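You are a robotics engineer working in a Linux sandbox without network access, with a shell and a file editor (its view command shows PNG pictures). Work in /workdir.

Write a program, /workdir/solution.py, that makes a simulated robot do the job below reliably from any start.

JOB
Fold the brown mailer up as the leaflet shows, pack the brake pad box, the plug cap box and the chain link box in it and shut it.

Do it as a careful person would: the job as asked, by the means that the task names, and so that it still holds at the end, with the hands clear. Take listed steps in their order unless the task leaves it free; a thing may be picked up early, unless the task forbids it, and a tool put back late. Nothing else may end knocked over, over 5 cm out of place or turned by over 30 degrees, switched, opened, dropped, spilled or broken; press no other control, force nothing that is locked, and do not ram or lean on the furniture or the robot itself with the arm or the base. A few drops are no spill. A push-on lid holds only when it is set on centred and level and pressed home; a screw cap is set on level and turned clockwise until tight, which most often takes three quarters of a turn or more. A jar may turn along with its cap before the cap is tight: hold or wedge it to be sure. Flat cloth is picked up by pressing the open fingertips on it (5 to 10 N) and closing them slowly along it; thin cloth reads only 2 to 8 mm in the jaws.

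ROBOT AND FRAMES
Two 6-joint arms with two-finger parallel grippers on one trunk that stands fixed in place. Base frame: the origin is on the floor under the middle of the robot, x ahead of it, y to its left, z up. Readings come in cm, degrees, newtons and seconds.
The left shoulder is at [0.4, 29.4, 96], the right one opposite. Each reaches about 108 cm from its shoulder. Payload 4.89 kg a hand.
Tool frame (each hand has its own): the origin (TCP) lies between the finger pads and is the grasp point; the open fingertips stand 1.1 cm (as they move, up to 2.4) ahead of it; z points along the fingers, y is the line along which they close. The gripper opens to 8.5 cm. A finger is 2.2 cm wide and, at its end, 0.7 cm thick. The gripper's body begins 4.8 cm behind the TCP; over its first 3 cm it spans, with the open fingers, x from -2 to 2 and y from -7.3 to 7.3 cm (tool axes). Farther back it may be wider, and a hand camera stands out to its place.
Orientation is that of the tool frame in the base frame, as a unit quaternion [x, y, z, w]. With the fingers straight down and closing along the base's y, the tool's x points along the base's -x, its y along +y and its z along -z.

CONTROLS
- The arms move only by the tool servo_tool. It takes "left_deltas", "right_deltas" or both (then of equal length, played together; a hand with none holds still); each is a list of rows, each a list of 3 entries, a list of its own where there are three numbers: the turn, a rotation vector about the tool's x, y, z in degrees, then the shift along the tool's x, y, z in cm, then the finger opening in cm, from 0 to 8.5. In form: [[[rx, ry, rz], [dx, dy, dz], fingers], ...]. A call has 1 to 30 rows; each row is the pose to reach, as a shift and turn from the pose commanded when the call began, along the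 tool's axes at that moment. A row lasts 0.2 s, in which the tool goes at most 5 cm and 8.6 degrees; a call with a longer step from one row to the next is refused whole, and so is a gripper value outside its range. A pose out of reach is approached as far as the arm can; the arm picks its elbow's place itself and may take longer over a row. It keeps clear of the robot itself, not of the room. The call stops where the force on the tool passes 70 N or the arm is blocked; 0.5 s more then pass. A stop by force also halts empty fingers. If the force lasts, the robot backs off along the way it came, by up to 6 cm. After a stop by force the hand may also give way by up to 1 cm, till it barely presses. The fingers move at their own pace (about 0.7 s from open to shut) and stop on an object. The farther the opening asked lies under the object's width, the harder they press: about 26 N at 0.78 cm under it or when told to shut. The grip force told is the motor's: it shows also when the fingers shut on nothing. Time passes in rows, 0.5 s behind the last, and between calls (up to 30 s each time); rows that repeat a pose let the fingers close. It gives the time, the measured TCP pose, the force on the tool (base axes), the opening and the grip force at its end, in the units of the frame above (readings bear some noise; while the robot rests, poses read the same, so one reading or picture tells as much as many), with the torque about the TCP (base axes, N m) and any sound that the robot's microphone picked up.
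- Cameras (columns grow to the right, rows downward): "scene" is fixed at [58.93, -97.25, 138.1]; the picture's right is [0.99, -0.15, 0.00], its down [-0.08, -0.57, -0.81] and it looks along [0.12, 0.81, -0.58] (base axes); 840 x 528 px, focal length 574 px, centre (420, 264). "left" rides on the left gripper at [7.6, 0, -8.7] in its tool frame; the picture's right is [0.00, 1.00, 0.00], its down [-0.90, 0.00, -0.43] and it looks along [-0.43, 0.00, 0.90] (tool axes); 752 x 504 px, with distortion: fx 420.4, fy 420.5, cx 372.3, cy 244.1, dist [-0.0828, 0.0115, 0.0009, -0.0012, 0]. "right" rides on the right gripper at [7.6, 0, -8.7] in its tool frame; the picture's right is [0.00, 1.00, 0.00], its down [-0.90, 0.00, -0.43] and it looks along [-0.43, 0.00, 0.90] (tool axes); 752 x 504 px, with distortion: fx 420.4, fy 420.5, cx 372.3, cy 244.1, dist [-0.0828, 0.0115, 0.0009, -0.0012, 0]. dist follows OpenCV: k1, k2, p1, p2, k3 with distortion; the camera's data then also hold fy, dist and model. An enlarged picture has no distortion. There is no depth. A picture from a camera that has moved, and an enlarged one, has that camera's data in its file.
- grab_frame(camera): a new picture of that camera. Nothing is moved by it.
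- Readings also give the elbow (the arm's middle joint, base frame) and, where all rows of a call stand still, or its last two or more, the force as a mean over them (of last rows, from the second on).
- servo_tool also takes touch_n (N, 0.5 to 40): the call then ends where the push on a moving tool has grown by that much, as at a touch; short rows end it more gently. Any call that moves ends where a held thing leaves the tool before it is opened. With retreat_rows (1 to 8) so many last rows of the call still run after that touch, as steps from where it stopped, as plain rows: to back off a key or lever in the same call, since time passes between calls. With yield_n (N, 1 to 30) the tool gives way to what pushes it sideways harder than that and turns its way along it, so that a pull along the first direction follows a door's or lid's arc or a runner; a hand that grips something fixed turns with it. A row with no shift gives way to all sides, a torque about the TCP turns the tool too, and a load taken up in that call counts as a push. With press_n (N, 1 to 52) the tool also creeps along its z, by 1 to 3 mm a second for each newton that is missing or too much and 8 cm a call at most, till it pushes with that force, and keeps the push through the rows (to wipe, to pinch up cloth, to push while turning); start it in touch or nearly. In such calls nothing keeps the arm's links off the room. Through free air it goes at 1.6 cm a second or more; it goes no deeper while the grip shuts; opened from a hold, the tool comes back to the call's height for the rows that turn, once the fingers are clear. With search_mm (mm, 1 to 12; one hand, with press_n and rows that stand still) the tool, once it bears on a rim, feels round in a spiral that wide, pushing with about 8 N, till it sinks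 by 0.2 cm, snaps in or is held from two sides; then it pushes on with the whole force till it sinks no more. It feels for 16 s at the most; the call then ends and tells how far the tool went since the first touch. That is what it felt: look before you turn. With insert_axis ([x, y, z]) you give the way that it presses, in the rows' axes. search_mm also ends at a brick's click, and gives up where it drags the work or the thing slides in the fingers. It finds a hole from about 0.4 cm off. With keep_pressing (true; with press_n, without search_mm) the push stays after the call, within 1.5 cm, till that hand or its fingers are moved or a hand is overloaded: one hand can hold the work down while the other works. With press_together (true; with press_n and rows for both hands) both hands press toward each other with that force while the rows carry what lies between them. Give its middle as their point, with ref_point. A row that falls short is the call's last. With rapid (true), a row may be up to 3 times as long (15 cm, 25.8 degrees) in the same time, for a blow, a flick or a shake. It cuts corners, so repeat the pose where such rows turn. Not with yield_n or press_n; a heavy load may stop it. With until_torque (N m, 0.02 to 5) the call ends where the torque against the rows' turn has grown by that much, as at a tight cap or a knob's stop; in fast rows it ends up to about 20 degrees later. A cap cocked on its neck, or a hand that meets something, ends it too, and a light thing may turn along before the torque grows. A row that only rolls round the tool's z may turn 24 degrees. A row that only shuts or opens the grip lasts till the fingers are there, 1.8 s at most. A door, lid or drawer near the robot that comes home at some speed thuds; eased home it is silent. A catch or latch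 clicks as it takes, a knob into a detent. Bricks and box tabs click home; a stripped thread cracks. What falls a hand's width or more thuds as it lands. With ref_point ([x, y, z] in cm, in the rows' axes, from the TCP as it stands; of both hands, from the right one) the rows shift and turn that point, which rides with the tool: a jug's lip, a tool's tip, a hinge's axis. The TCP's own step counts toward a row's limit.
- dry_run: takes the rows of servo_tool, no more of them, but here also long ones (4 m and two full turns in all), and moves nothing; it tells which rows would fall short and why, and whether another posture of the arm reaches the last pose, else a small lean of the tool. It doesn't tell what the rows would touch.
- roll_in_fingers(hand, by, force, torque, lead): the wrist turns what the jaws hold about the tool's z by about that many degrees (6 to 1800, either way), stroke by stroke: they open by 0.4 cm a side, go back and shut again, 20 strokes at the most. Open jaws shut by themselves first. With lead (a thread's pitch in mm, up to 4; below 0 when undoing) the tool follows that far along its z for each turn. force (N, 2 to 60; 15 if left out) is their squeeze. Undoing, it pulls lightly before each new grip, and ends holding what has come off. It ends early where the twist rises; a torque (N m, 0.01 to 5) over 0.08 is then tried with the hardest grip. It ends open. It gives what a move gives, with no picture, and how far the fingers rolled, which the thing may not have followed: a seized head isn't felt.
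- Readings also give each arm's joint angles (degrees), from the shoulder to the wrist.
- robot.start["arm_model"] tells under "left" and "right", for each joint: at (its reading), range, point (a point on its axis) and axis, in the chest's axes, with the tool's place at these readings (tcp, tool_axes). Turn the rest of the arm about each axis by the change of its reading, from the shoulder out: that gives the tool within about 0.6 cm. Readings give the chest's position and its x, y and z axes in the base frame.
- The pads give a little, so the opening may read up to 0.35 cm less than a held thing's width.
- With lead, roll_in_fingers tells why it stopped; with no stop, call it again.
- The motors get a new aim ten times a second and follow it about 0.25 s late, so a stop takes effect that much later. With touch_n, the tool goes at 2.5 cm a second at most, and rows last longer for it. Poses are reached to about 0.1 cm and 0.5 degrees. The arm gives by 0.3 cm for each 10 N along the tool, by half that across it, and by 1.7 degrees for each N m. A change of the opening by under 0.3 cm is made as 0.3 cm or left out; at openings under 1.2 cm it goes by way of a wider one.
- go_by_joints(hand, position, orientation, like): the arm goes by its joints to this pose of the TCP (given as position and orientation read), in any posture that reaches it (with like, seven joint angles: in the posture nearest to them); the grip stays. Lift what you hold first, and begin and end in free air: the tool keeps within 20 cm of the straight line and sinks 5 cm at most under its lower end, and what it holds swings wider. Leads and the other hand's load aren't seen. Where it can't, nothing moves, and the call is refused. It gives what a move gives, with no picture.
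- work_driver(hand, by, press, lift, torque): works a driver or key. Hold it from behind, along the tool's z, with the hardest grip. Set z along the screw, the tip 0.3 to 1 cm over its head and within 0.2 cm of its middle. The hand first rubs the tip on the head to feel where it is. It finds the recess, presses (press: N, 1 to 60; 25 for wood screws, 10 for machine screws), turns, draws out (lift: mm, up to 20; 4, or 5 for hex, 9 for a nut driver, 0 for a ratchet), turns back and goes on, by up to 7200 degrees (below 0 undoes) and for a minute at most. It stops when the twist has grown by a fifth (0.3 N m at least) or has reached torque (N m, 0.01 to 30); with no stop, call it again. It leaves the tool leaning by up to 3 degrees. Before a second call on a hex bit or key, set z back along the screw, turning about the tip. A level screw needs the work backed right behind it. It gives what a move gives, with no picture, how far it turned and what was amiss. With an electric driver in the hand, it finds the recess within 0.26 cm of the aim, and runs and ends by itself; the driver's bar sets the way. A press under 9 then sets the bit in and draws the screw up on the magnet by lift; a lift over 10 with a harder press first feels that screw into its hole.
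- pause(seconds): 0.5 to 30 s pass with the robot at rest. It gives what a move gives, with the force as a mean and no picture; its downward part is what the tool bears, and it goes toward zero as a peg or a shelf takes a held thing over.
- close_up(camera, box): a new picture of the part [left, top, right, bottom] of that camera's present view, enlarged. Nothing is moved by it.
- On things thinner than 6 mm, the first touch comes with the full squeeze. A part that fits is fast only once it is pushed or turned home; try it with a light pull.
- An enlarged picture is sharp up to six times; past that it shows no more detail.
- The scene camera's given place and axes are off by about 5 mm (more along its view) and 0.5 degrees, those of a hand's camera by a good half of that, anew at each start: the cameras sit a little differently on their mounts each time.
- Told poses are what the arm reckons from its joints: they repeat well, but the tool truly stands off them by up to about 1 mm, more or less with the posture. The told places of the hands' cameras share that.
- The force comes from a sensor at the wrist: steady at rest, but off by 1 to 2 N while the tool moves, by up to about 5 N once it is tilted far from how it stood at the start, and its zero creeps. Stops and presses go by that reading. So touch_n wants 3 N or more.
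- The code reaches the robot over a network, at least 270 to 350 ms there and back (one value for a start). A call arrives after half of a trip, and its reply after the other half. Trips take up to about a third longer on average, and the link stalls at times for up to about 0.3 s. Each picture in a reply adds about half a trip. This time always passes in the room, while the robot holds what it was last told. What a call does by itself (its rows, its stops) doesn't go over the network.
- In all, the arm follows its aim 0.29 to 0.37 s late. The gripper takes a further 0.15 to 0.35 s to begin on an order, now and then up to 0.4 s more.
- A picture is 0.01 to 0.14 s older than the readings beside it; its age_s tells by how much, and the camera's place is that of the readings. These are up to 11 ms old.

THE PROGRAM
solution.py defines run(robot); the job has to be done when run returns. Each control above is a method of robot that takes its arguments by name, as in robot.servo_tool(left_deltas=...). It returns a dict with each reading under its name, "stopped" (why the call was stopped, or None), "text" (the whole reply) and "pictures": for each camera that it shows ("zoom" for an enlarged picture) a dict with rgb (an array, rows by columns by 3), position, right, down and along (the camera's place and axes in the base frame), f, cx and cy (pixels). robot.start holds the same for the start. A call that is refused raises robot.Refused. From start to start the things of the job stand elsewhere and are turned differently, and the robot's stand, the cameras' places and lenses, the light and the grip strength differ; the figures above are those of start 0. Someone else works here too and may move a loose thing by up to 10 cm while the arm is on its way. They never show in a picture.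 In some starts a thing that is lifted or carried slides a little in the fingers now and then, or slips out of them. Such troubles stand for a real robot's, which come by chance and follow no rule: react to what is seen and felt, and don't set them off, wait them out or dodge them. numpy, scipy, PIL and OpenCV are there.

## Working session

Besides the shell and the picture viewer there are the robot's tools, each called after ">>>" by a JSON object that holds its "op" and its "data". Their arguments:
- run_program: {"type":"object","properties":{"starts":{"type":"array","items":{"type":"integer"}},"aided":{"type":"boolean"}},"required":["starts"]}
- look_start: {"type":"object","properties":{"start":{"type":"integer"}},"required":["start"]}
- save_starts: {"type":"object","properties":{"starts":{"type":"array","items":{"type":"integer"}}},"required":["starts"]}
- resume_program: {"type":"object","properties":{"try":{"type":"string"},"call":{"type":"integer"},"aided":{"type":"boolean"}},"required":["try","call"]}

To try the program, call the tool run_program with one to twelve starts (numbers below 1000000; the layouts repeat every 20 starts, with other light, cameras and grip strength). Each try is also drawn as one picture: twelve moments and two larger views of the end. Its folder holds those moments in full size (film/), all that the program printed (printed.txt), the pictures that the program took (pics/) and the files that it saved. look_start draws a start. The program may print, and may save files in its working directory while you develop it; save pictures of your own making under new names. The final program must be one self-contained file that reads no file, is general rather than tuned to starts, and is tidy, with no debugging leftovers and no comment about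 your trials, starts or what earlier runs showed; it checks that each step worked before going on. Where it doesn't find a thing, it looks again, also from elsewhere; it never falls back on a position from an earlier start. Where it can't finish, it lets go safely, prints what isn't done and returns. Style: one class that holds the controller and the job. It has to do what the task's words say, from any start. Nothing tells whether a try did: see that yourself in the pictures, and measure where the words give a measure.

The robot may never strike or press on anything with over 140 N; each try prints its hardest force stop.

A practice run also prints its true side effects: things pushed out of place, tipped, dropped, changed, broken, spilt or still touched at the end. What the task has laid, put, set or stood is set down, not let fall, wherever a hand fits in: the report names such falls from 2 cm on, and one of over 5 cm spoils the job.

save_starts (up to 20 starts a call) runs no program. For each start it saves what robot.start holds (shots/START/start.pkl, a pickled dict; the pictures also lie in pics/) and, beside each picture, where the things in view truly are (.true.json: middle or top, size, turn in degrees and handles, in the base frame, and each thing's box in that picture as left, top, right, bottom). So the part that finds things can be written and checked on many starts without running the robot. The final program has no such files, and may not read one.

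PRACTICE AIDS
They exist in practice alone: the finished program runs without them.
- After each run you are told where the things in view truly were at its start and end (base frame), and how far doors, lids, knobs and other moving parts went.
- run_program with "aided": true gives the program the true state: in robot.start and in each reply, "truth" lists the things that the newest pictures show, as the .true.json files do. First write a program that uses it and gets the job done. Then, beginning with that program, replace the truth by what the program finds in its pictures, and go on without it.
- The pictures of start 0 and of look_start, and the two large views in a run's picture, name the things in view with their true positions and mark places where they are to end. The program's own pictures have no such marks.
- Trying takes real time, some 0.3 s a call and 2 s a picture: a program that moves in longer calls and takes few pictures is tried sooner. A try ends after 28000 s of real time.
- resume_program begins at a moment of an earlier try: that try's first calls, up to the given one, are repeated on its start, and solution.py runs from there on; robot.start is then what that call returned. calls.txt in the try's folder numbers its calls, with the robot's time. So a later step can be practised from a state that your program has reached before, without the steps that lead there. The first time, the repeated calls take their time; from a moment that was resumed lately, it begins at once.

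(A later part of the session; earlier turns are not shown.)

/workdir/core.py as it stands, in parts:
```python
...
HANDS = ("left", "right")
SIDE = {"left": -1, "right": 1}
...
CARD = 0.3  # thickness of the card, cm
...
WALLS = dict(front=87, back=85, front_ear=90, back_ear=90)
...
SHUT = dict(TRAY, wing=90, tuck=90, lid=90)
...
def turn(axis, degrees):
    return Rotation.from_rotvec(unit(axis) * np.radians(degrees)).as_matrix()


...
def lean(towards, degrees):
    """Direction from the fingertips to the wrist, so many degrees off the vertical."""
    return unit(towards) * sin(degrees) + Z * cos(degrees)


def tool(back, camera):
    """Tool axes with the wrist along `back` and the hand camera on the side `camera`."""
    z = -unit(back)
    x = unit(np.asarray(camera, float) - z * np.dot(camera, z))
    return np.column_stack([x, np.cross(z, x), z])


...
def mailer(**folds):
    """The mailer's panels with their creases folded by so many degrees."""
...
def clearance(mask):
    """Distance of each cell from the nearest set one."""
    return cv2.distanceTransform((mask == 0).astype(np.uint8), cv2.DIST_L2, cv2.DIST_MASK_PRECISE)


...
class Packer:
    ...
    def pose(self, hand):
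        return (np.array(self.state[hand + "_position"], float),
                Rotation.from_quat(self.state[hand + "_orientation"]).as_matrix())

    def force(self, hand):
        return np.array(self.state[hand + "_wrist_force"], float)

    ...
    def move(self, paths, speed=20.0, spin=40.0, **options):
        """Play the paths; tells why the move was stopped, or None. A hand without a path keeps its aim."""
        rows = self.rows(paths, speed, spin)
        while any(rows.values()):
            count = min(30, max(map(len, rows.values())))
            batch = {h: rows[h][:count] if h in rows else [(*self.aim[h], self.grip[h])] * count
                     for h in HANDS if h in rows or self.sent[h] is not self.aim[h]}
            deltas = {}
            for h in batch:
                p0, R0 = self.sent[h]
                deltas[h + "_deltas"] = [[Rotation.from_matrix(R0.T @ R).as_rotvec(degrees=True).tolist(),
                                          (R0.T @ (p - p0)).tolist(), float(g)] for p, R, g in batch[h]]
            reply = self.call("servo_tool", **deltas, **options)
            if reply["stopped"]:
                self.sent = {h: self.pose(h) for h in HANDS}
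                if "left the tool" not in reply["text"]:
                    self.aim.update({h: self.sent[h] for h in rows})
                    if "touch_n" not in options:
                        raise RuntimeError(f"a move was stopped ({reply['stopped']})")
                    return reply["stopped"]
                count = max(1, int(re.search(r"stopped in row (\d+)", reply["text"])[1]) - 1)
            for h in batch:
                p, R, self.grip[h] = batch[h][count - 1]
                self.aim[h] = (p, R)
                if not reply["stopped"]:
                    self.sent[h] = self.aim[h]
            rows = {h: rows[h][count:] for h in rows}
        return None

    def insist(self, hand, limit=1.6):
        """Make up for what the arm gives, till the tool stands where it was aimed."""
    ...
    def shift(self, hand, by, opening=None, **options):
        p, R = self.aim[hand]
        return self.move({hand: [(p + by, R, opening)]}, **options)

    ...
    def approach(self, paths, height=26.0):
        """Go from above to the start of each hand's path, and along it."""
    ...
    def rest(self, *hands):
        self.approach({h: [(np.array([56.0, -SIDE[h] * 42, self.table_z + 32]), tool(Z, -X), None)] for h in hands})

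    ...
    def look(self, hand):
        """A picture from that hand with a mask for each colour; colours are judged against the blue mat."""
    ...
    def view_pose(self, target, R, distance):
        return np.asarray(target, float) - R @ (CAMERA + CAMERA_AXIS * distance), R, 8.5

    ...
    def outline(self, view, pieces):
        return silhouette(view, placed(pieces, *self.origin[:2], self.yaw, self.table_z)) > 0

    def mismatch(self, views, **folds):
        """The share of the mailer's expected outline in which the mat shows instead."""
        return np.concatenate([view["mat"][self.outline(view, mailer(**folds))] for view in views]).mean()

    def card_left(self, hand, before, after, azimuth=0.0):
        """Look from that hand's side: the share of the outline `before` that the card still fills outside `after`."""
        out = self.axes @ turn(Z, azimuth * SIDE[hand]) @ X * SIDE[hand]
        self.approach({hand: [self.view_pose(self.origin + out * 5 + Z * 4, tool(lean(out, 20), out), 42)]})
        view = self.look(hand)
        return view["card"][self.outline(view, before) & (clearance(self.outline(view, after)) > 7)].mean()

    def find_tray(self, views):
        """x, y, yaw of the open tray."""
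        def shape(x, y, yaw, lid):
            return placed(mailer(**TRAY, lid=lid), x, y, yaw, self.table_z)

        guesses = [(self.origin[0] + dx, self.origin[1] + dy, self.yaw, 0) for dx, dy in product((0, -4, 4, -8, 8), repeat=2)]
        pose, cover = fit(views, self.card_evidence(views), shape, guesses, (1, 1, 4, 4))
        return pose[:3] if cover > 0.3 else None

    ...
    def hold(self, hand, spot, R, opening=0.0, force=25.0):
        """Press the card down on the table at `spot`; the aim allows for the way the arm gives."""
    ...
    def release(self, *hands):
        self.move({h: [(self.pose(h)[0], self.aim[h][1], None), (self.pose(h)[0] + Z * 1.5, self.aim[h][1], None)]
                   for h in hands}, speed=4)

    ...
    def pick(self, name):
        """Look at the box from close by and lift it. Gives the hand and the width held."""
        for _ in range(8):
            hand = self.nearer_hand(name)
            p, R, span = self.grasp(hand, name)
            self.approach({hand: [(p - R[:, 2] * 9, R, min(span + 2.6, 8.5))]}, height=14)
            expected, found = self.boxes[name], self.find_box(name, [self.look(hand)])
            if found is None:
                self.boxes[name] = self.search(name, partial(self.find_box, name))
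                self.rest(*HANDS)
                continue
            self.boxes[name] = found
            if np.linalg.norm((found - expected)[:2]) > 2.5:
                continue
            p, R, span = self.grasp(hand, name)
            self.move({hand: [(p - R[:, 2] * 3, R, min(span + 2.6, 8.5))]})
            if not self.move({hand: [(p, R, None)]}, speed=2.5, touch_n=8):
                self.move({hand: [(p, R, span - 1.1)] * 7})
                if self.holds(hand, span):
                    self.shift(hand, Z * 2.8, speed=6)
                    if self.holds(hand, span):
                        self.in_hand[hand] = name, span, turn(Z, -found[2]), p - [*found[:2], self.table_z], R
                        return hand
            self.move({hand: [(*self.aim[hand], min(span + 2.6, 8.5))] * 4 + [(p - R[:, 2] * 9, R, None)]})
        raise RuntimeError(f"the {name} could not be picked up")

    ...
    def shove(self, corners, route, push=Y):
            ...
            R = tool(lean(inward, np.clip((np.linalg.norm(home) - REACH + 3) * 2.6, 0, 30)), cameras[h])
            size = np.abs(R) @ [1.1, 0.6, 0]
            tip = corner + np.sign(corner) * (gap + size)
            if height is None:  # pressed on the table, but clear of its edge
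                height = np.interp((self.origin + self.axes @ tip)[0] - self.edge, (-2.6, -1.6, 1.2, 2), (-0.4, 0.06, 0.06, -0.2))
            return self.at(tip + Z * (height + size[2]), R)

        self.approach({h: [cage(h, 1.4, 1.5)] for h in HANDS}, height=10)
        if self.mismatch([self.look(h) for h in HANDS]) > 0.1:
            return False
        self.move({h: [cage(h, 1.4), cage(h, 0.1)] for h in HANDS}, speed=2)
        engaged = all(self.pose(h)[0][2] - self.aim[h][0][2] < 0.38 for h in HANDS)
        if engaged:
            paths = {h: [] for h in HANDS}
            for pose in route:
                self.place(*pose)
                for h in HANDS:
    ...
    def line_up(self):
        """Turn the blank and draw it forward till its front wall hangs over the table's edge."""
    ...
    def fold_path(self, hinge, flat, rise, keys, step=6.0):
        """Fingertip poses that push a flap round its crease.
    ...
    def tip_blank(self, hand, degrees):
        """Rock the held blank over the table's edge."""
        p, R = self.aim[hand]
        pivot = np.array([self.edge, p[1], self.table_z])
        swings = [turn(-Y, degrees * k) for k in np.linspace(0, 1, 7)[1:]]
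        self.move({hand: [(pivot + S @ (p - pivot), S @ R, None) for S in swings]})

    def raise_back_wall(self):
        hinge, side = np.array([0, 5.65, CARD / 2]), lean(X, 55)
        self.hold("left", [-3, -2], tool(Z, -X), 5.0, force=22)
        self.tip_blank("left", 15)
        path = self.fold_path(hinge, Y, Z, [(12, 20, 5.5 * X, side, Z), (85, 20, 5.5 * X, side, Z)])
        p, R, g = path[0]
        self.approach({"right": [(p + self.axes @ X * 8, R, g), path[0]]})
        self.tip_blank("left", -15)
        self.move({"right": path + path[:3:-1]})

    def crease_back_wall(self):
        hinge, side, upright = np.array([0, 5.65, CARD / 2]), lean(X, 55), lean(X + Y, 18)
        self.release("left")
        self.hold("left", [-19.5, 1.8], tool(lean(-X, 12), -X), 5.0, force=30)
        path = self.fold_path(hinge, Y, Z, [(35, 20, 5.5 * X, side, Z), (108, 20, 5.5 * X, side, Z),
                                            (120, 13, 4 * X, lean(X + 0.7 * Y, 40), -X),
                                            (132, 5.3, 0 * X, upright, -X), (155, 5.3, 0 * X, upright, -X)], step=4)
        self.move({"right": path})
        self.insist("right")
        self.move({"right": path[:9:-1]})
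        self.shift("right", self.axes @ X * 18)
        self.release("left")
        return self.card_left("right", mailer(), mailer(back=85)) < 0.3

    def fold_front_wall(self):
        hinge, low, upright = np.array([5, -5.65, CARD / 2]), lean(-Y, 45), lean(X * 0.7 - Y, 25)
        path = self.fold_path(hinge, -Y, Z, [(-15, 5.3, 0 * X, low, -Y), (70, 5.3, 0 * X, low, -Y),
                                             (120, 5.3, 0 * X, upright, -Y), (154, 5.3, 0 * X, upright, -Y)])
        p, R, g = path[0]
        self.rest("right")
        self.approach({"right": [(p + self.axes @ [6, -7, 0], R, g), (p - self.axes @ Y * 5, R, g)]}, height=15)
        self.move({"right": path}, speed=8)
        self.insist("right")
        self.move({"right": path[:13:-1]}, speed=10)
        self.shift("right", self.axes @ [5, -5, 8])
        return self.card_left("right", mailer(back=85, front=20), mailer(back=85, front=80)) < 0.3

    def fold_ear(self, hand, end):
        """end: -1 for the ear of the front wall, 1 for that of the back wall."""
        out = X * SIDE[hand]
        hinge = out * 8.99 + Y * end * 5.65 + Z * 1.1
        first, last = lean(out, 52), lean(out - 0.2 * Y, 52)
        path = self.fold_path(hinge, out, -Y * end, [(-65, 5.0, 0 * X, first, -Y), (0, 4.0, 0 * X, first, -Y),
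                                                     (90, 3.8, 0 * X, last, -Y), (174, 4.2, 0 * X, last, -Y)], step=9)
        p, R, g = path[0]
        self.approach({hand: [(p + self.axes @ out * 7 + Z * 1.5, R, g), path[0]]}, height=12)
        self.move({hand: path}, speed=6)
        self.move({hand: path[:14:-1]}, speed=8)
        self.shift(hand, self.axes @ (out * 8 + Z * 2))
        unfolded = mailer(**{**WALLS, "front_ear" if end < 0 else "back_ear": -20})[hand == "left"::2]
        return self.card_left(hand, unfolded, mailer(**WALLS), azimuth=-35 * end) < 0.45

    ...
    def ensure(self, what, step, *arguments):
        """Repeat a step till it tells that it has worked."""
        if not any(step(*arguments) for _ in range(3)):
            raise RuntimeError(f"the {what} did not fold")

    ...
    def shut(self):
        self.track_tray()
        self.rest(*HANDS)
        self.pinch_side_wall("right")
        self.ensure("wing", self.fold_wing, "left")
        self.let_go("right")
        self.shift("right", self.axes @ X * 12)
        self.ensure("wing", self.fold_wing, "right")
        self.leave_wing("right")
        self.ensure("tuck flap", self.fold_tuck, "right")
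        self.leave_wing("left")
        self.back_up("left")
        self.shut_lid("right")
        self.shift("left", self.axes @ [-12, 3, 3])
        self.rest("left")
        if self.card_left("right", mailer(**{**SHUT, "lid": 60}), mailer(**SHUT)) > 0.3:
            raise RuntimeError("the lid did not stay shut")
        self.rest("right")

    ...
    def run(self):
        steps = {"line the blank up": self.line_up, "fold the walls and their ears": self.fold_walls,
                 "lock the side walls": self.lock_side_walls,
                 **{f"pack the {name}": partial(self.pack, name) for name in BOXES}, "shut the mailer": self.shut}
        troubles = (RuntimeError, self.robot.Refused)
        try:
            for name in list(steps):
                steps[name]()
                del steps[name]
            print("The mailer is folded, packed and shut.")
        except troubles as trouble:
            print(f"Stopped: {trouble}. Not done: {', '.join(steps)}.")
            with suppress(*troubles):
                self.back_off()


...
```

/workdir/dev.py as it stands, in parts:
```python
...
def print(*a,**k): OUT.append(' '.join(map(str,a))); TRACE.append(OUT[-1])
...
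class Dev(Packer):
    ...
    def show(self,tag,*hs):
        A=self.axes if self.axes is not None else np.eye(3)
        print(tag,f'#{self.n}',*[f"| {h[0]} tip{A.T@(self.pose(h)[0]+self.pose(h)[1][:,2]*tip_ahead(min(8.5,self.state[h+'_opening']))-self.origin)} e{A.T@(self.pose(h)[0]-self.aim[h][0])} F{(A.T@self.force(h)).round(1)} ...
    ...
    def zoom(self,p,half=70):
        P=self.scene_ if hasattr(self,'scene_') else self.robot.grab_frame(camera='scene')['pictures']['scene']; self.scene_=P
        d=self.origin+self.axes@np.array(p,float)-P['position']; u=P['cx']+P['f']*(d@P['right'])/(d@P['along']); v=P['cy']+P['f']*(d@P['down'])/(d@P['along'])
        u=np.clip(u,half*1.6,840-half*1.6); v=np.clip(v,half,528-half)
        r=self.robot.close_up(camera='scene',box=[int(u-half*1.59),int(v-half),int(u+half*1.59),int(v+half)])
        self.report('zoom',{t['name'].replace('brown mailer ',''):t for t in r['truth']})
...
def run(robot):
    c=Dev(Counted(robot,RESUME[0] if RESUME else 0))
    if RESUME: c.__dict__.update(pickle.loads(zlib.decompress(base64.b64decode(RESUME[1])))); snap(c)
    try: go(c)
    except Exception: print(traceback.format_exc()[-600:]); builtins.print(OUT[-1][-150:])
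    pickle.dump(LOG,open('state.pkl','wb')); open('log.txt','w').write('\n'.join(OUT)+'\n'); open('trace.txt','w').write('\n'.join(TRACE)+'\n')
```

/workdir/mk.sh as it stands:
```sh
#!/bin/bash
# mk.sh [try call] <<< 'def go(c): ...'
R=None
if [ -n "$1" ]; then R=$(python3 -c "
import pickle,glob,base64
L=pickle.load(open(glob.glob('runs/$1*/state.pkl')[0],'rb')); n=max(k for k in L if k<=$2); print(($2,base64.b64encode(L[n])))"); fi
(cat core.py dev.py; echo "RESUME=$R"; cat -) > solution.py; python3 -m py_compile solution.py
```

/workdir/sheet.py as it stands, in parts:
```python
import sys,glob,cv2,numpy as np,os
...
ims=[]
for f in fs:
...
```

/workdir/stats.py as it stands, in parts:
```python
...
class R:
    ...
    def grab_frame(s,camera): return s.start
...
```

```bash
cd /workdir && cat > ed.py <<'E'
s=open('/workdir/core.py').read()
def rep(a,b):
    global s
    assert s.count(a)==1,(s.count(a),a); s=s.replace(a,b)
def between(a,b,new):
    global s
    i=s.index(a); j=s.index(b,i) if b else len(s); s=s[:i]+new+s[j:]
def done(): open('/workdir/core.py','w').write(s)
E
python3 - <<'E'
from ed import *
rep('''                if not reply["stopped"]:
                    self.sent[h] = self.aim[h]
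''','''                if not reply["stopped"]:
                    self.sent[h] = self.pose(h) if f"{h} hand out of reach" in reply["text"] else self.aim[h]
''')
between("    def raise_back_wall","    def fold_front_wall",'''    def raise_back_wall(self):
        """Two fingers astride the table's edge tip the lid up for the other hand; tells whether their hold lasted."""
        hinge, side = np.array([0, 5.65, CARD / 2]), lean(X, 55)
        self.hold("left", [-3, -2], tool(Z, -X) @ turn(Z, 90), 4.4, force=22)
        self.tip_blank("left", 15)
        path = self.fold_path(hinge, Y, Z, [(12, 20, 5.5 * X, side, Z), (80, 20, 5.5 * X, side, Z)])
        p, R, g = path[0]
        self.approach({"right": [(p + self.axes @ X * 8, R, g), path[0]]})
        self.tip_blank("left", -15)
        self.move({"right": path + path[:3:-1]})
        held = self.force("left")[2] > 10
        self.release("left")
        return held

    def crease_back_wall(self):
        hinge, side, upright = np.array([0, 5.65, CARD / 2]), lean(X, 55), lean(X + Y, 18)
        self.hold("left", [-19.5, 1.8], tool(lean(-X, 12), -X), 5.0, force=30)
        path = self.fold_path(hinge, Y, Z, [(35, 20, 5.5 * X, side, Z), (108, 20, 5.5 * X, side, Z),
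                                            (120, 13, 4 * X, lean(X + 0.7 * Y, 40), -X),
                                            (132, 5.3, 0 * X, upright, -X), (155, 5.3, 0 * X, upright, -X)], step=4)
        self.move({"right": path})
        self.insist("right")
        self.move({"right": path[:9:-1]})
        self.shift("right", self.axes @ X * 18)
        self.release("left")

    def fold_back_wall(self):
        self.line_up()
        self.rest(*HANDS)
        if not self.raise_back_wall():
            return False
        self.crease_back_wall()
        return self.folded("right", mailer(), mailer(back=85))

''')
rep('''(p + self.axes @ [6, -7, 0], R, g), (p - self.axes @ Y * 5, R, g)]''','''(p + self.axes @ [6, -3.4, 0], R, g), (p - self.axes @ Y * 3.4, R, g)]''')
rep('''self.card_left("right", mailer(back=85, front=20), mailer(back=85, front=80)) < 0.3''','''self.folded("right", mailer(back=85, front=20), mailer(back=85, front=80))''')
rep('''self.card_left(hand, unfolded, mailer(**WALLS), azimuth=-35 * end) < 0.45''','''self.folded(hand, unfolded, mailer(**WALLS), azimuth=-35 * end)''')
rep('''if self.card_left("right", mailer(**{**SHUT, "lid": 60}), mailer(**SHUT)) > 0.3:''','''if not self.folded("right", mailer(**{**SHUT, "lid": 60}), mailer(**SHUT)):''')
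between("    def mismatch(self","    def find_tray",'''    def mismatch(self, views, pieces):
        """The share of the mailer's expected outline in which the mat shows instead."""
        return np.concatenate([view["mat"][self.outline(view, pieces)] for view in views]).mean()

    def folded(self, hand, before, after, azimuth=0.0):
        """Look from that hand's side whether the card has left the shape `before` for the shape `after`."""
        out = self.axes @ turn(Z, azimuth * SIDE[hand]) @ X * SIDE[hand]
        self.approach({hand: [self.view_pose(self.origin + out * 5 + Z * 4, tool(lean(out, 20), out), 42)]})
        view = self.look(hand)
        if self.mismatch([view], after) > 0.35:
            return False
        vacated = self.outline(view, before) & (clearance(self.outline(view, after)) > 7)
        return (view["card"] & vacated).sum() <= 0.35 * vacated.sum()

''')
rep("self.mismatch([self.look(h) for h in HANDS]) > 0.1","self.mismatch([self.look(h) for h in HANDS], mailer()) > 0.1")
rep('''        self.rest(*HANDS)
        self.raise_back_wall()
        self.ensure("back wall", self.crease_back_wall)
''','''        self.ensure("back wall", self.fold_back_wall)
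''')
rep('''"line the blank up": self.line_up, "fold the walls and their ears": self.fold_walls,
                 "lock the side walls": self.lock_side_walls,''','''"fold the walls and their ears": self.fold_walls, "lock the side walls": self.lock_side_walls,''')
rep('''tool(Z, -X) @ turn(Z, 90), 4.4''','''tool(Z, -X), 4.4''')
done()
E
grep -n 'tool(Z, -X), 5.0' core_v2.py; sed -n '/def on_card/,/def release/p' core.py | head -20
```

```text
652:        self.hold("left", [-3, -2], tool(Z, -X), 5.0, force=22)
    def on_card(self, spot, R, opening, above):
        """The pose with the fingertips that far above the flat card."""
        return self.at([*spot, CARD + above + tip_extent(R, -Z, opening)], R, opening)

    def hold(self, hand, spot, R, opening=0.0, force=25.0):
        """Press the card down on the table at `spot`; the aim allows for the way the arm gives."""
        self.approach({hand: [self.on_card(spot, R, opening, 0.8)]})
        p, R, g = self.on_card(spot, R, opening, 0)
        outward = unit((p - SHOULDER[hand]) * [1, 1, 0])
        self.move({hand: [(p, R, g), (p - (Z + 0.22 * outward) * force * GIVE, R, g)]}, speed=3)
        if self.force(hand)[2] < force / 3:
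            raise RuntimeError("the mailer could not be held down")

    def release(self, *hands):
```

```bash
cd /workdir && sed -i 's/tool(Z, -X), 4.4, force=22/tool(Z, -X), 5.0, force=22/' core.py && ./mk.sh 035_start105 58 <<'E'
def go(c):
    hinge, side = np.array([0, 5.65, CARD / 2]), lean(X, 55)
    path = c.fold_path(hinge, Y, Z, [(12, 20, 5.5 * X, side, Z), (85, 20, 5.5 * X, side, Z)])
    c.show('start'); c.zoom([0,3,3],60)
    for i in (2,4,6,8,10):
        c.move({'right':path[i-1:i+1]}); c.show(f'p{i}'); print(c.state['left_ft_torque']); c.zoom([0,3,3],60)
E
sed -i 's/^    if RESUME: /    if RESUME: /' dev.py
```

```text
(no output)
```

>>> {"op": "resume_program", "data": {"try": "035_start105", "call": 58, "aided": true}}

```text
start 105: the program ran to its end; ended at 153 s after 13 calls; force stops 0; side effects: parts mailer is still touched; parts mailer flap is still touched; picture: runs/036_start105/film.png
truly, at the start (base frame, cm): brown mailer middle [75.9, -15.3, 74.1], turned -102.0 degrees; brake pad box middle [67.9, 19.9, 74.8], turned 34.0 degrees; brown mailer inside top [76.3, -15.4, 74.3], turned -102.0 degrees; plug cap box middle [62.0, -38.7, 74.8], turned -77.0 degrees; chain link box middle [83.0, -47.6, 74.8], turned 168.0 degrees; brown mailer left front ear middle [69.6, -2.3, 74.1], turned to -0.0 degrees (shut 90.0, open 0.0); brown mailer front wall middle [67.2, -13.5, 74.1], turned to 0.0 degrees (shut 90.0, open 0.0); brown mailer right front ear middle [65.0, -24.8, 74.1], turned to -0.0 degrees (shut 90.0, open 0.0); brown mailer right inner wall middle [71.9, -34.6, 74.1], turned to 0.0 degrees (shut 90.0, open 0.0); brown mailer left wall top middle [79.1, 0.6, 74.1], turned to 0.0 degrees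 (shut 90.0, open 0.0); brown mailer left outer wall middle [78.4, -2.9, 74.1], turned to -0.0 degrees (shut 90.0, open 0.0); brown mailer left inner wall middle [79.8, 4.0, 74.1], turned to 0.0 degrees (shut 90.0, open 0.0); brown mailer right wall top middle [72.6, -31.1, 74.1], turned to 0.0 degrees (shut 90.0, open 0.0); brown mailer right outer wall middle [73.3, -27.6, 74.1], turned to -0.0 degrees (shut 90.0, open 0.0)
truly, at the end (base frame, cm): brown mailer middle [59.1, 0.1, 74.7], turned -88.0 degrees; brake pad box middle [66.2, 35.0, 74.8], turned 0.0 degrees; brown mailer inside top [59.4, 0.1, 75.0], turned -88.0 degrees; plug cap box middle [64.1, -46.0, 74.8], turned 0.0 degrees; chain link box middle [83.0, -47.6, 74.8], turned 168.0 degrees; brown mailer right lid wing middle [70.4, -9.9, 87.6], turned to 0.2 degrees (shut 90.0, open 0.0); brown mailer front wall middle [51.1, -0.2, 70.9], turned to -0.1 degrees (shut 90.0, open 0.0); brown mailer tuck flap middle [73.4, 0.9, 95.1], turned to 0.9 degrees (shut 90.0, open 0.0); brown mailer left outer wall middle [58.7, 12.7, 74.5], turned to 0.0 degrees (shut 90.0, open 0.0); brown mailer back wall middle [66.0, 0.4, 79.8], turned to 29.4 degrees (shut 90.0, open 0.0); brown mailer lid middle [70.1, 0.7, 87.4], turned to 11.5 degrees (shut 90.0, open 0.0); brown mailer left front ear middle [50.8, 11.3, 70.7], turned to 0.0 degrees (shut 90.0, open 0.0); brown mailer left back ear middle [65.6, 11.9, 79.5], turned to 0.0 degrees (shut 90.0, open 0.0); brown mailer left wall top middle [58.6, 16.3, 74.4], turned to 0.0 degrees (shut 90.0, open 0.0); brown mailer right outer wall middle [59.4, -12.5, 74.9], turned to 0.0 degrees (shut 90.0, open 0.0); brown mailer right back ear middle [66.3, -11.1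, 79.8], turned to 0.0 degrees (shut 90.0, open 0.0)
truly, parts that move: brown mailer left front ear turns from 90 (shut) to 0 (open) degrees: -0 at the start, -0 to -0 on the way, 0 at the end; brown mailer front wall turns from 90 (shut) to 0 (open) degrees: 0 at the start, -0.1 to 0 on the way, -0.1 at the end; brown mailer right front ear turns from 90 (shut) to 0 (open) degrees: -0 at the start, -0 to -0 on the way, 0 at the end; brown mailer right inner wall turns from 90 (shut) to 0 (open) degrees: 0 at the start, 0 to 0 on the way, 0 at the end; brown mailer left wall top turns from 90 (shut) to 0 (open) degrees: 0 at the start, 0 to 0.1 on the way, 0 at the end; brown mailer left outer wall turns from 90 (shut) to 0 (open) degrees: -0 at the start, -0 to 0.5 on the way, 0 at the end; brown mailer left inner wall turns from 90 (shut) to 0 (open) degrees: 0 at the start, 0 to 0 on the way, -0 at the end; brown mailer right wall top turns from 90 (shut) to 0 (open) degrees: 0 at the start, 0 to 0 on the way, 0 at the end
```

```bash
cd /workdir; d=$(ls -d runs/* | tail -1); cat $d/trace.txt | cut -c1-200; python3 sheet.py - zoom
```

```text
start #58 | l tip[-2.98 -1.91  0.19] e[0.13 0.22 0.85] F[ 1.4  4.5 15.9] g5.16 | r tip[ 5.51 25.51  2.66] e[ 0.   -0.05 -0.  ] F[0.5 1.1 0.4] g0.0
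  [zoom] #60 B=7 Lid=5 pose [ 59.7    0.   -89.69] tilt 4 off [ 0.   -0.05] 0.3
61 go |r F[ 0.3  1.5 -0.2] e g0.0
   >> 61 go stopped in row 2 (left hand): the held thing left the tool; the commanded pose is now the measured one
62 go |l F[1.4 2.3 9.1] e g5.23 |r F[0.3 1.2 0.5] e g0.0
p2 #62 | l tip[-3.05 -2.11 -0.42] e[0.07 0.06 0.23] F[1.4 2.3 9.1] g5.23 | r tip[ 5.5  24.68  6.34] e[-0.01 -0.07 -0.01] F[0.3 1.2 0.5] g0.0
[0.06, -0.01, 0.02]
  [zoom] #63 Lid=2 pose [ 59.4    0.1  -89.08] tilt 17 off [-0.1  -0.35] 0.9
64 go |r F[-0.2  1.3  0.8] e g0.0
p4 #64 | l tip[-3.13 -2.2  -0.63] e[ 0.   -0.02  0.01] F[-0.3  0.5  5.1] g5.28 | r tip[ 5.5  23.23  9.83] e[-0.01 -0.   -0.05] F[-0.2  1.3  0.8] g0.0
[-0.01, -0.03, 0.02]
  [zoom] #65 B=3 Lid=2 pose [ 59.1    0.1  -88.47] tilt 23 off [-0.1  -0.65] 1.5
66 go |r F[0.1 1.4 0.5] e g0.0
p6 #66 | l tip[-3.16 -2.3  -0.59] e[-0.03 -0.13  0.06] F[-0.7 -1.5  6.2] g5.23 | r tip[ 5.5  21.   13.08] e[ 0.   -0.02 -0.02] F[0.1 1.4 0.5] g0.0
[0.03, -0.07, 0.05]
  [zoom] #67 B=9 Lid=7 pose [ 59.1    0.1  -88.47] tilt 25 off [-0.1  -0.65] 1.5
68 go |r F[ 0.3  2.2 -0.1] e g0.0
p8 #68 | l tip[-3.15 -2.33 -0.54] e[-0.02 -0.17  0.11] F[-1.9 -3.9  8.3] g5.21 | r tip[ 5.53 18.16 15.83] e[ 0.03 -0.   -0.04] F[ 0.3  2.2 -0.1] g0.0
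[0.03, -0.27, 0.08]
  [zoom] #69 B=17 Lid=11 pose [ 59.1    0.1  -88.47] tilt 26 off [-0.1  -0.65] 1.5
70 go |r F[-0.4  3.3  0.6] e g0.0
p10 #70 | l tip[-3.15 -2.32 -0.55] e[-0.02 -0.16  0.1 ] F[-1.6 -3.8  8.3] g5.21 | r tip[ 5.49 14.75 17.97] e[-0.01 -0.01 -0.08] F[-0.4  3.3  0.6] g0.0
[0.03, -0.27, 0.11]
  [zoom] #71 B=29 Lid=12 pose [ 59.1    0.1  -88.47] tilt 26 off [-0.1  -0.65] 1.5
runs/036_start105 6
```

View /workdir/tmp/s.png

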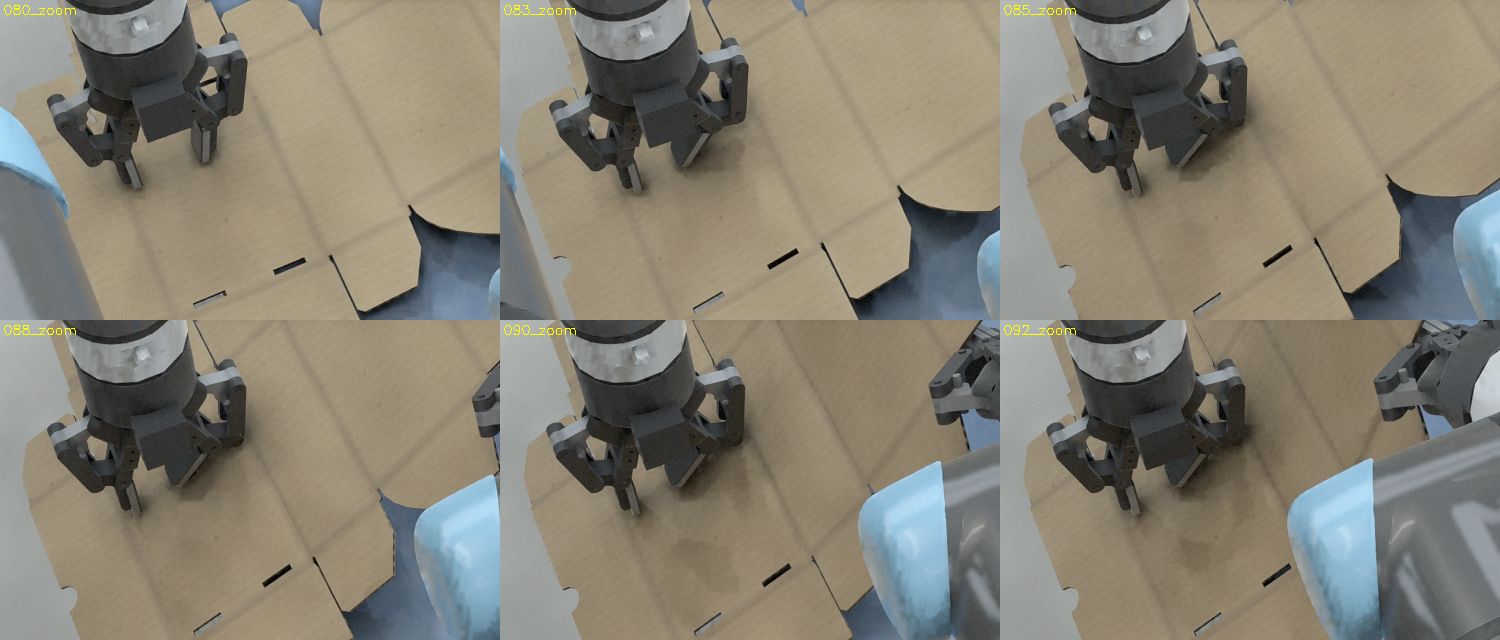

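```bash
cd /workdir && cat > exp1.py <<'E'
def go(c):
    hinge, side = np.array([0, 5.65, CARD / 2]), lean(X, 55)
    c.robot.grab_frame(camera='scene')
    c.hold("left", [-3, CY], tool(Z, -X), OPEN, force=FORCE); c.show('held','left'); c.zoom([0,3,3],60)
    c.tip_blank("left", 15); c.show('tipped','left'); c.zoom([0,3,3],60)
    path = c.fold_path(hinge, Y, Z, [(12, 20, 5.5 * X, side, Z), (72, 20, 5.5 * X, side, Z)])
    p, R, g = path[0]
    c.approach({"right": [(p + c.axes @ X * 8, R, g), path[0]]})
    c.tip_blank("left", -15); c.show('flat','left'); c.zoom([0,3,3],60)
    for i in (3,7,11):
        c.move({'right':path[max(0,i-3):i+1]}); c.show(f'p{i}','left'); print(c.state['left_ft_torque']); c.zoom([0,3,3],60)
E
(echo "CY,OPEN,FORCE=-1.0,8.5,20"; cat exp1.py) | ./mk.sh 035_start105 53
```

```text
(no output)
```

>>> {"op": "resume_program", "data": {"try": "035_start105", "call": 53, "aided": true}}

```text
start 105: the program ran to its end; ended at 148 s after 16 calls; force stops 0; side effects: parts mailer is still touched; parts mailer front is still touched; parts mailer flap is still touched; picture: runs/037_start105/film.png
truly, at the start (base frame, cm): brown mailer middle [75.9, -15.3, 74.1], turned -102.0 degrees; brake pad box middle [67.9, 19.9, 74.8], turned 34.0 degrees; brown mailer inside top [76.3, -15.4, 74.3], turned -102.0 degrees; plug cap box middle [62.0, -38.7, 74.8], turned -77.0 degrees; chain link box middle [83.0, -47.6, 74.8], turned 168.0 degrees; brown mailer left front ear middle [69.6, -2.3, 74.1], turned to -0.0 degrees (shut 90.0, open 0.0); brown mailer front wall middle [67.2, -13.5, 74.1], turned to 0.0 degrees (shut 90.0, open 0.0); brown mailer right front ear middle [65.0, -24.8, 74.1], turned to -0.0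 degrees (shut 90.0, open 0.0); brown mailer right inner wall middle [71.9, -34.6, 74.1], turned to 0.0 degrees (shut 90.0, open 0.0); brown mailer left wall top middle [79.1, 0.6, 74.1], turned to 0.0 degrees (shut 90.0, open 0.0); brown mailer left outer wall middle [78.4, -2.9, 74.1], turned to -0.0 degrees (shut 90.0, open 0.0); brown mailer left inner wall middle [79.8, 4.0, 74.1], turned to 0.0 degrees (shut 90.0, open 0.0); brown mailer right wall top middle [72.6, -31.1, 74.1], turned to 0.0 degrees (shut 90.0, open 0.0); brown mailer right outer wall middle [73.3, -27.6, 74.1], turned to -0.0 degrees (shut 90.0, open 0.0)
truly, at the end (base frame, cm): brown mailer middle [59.9, 0.1, 74.2], turned -89.0 degrees; brake pad box middle [66.2, 35.0, 74.8], turned 0.0 degrees; brown mailer inside top [60.3, 0.1, 74.3], turned -89.0 degrees; plug cap box middle [64.1, -46.0, 74.8], turned 0.0 degrees; chain link box middle [83.0, -47.6, 74.8], turned 168.0 degrees; brown mailer tuck flap middle [71.4, 0.2, 93.7], turned to 2.4 degrees (shut 90.0, open 0.0); brown mailer front wall middle [51.0, 0.0, 74.1], turned to -0.0 degrees (shut 90.0, open 0.0); brown mailer back wall middle [66.8, 0.1, 77.2], turned to 65.7 degrees (shut 90.0, open 0.0); brown mailer right lid wing middle [69.6, -10.4, 85.5], turned to 0.0 degrees (shut 90.0, open 0.0); brown mailer left outer wall middle [59.7, 12.7, 74.2], turned to 0.1 degrees (shut 90.0, open 0.0); brown mailer left front ear middle [51.0, 11.5, 74.1], turned to 0.0 degrees (shut 90.0, open 0.0); brown mailer left back ear middle [66.7, 11.6, 77.1], turned to 0.0 degrees (shut 90.0, open 0.0); brown mailer lid middle [69.5, 0.2, 85.5], turned to 9.3 degrees (shut 90.0, open 0.0); brown mailer left wall top middle [59.7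, 16.2, 74.2], turned to 0.0 degrees (shut 90.0, open 0.0); brown mailer right outer wall middle [60.0, -12.5, 74.2], turned to 0.0 degrees (shut 90.0, open 0.0); brown mailer right front ear middle [51.2, -11.5, 74.1], turned to 0.0 degrees (shut 90.0, open 0.0)
truly, parts that move: brown mailer left front ear turns from 90 (shut) to 0 (open) degrees: -0 at the start, -0 to -0 on the way, 0 at the end; brown mailer front wall turns from 90 (shut) to 0 (open) degrees: 0 at the start, 0 to 0 on the way, -0 at the end; brown mailer right front ear turns from 90 (shut) to 0 (open) degrees: -0 at the start, -0 to -0 on the way, 0 at the end; brown mailer right inner wall turns from 90 (shut) to 0 (open) degrees: 0 at the start, 0 to 0 on the way, 0 at the end; brown mailer left wall top turns from 90 (shut) to 0 (open) degrees: 0 at the start, 0 to 0.1 on the way, 0 at the end; brown mailer left outer wall turns from 90 (shut) to 0 (open) degrees: -0 at the start, -0 to 0.1 on the way, 0.1 at the end; brown mailer left inner wall turns from 90 (shut) to 0 (open) degrees: 0 at the start, 0 to 0 on the way, 0 at the end; brown mailer right wall top turns from 90 (shut) to 0 (open) degrees: 0 at the start, 0 to 0 on the way, 0 at the end
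```

```bash
cd /workdir; d=$(ls -d runs/* | tail -1); cat $d/log.txt | cut -c1-200; grep "left the" $d/trace.txt; python3 sheet.py - zoom
```

```text
held #56 | l tip[-2.96 -1.1   0.28] e[0.16 0.05 0.88] F[ 2.3 -0.5 16.2] g8.57
  [zoom] #58  pose [ 59.8   0.  -90. ] tilt 0 off [0.   0.05] 0.0
tipped #59 | l tip[-2.95 -1.21  0.42] e[ 0.17 -0.18  0.78] F[-0.9 -4.2 17.5] g8.57
  [zoom] #60  pose [ 59.7   0.  -90. ] tilt 15 off [ 0.   -0.05] 0.0
flat #62 | l tip[-2.97 -1.08  0.27] e[0.14 0.07 0.87] F[ 2.1 -1.7 15.7] g8.57
  [zoom] #63 B=10 Lid=7 pose [ 59.8   0.  -90. ] tilt 1 off [0.   0.05] 0.0
p3 #64 | l tip[-2.98 -1.05  0.28] e[0.13 0.1  0.88] F[ 1.5 -0.1 15.4] g8.57
[0.03, -0.24, 0.11]
  [zoom] #65 B=22 Lid=11 pose [ 59.8    0.   -89.69] tilt 1 off [0.   0.05] 0.3
p7 #66 | l tip[-3.01 -1.02  0.24] e[0.1  0.13 0.84] F[ 0.6  0.7 14.9] g8.57
[0.08, -0.17, 0.14]
  [zoom] #67 B=44 Lid=11 Tuck=2 pose [ 59.9    0.1  -89.39] tilt 1 off [-0.1   0.15] 0.6
p11 #68 | l tip[-3.03 -1.02  0.24] e[0.09 0.13 0.84] F[-0.1  0.9 14.9] g8.59
[0.0, -0.13, 0.11]
  [zoom] #69 B=66 Lid=9 Tuck=2 pose [ 59.9    0.1  -89.39] tilt 1 off [-0.1   0.15] 0.6
runs/037_start105 6
```

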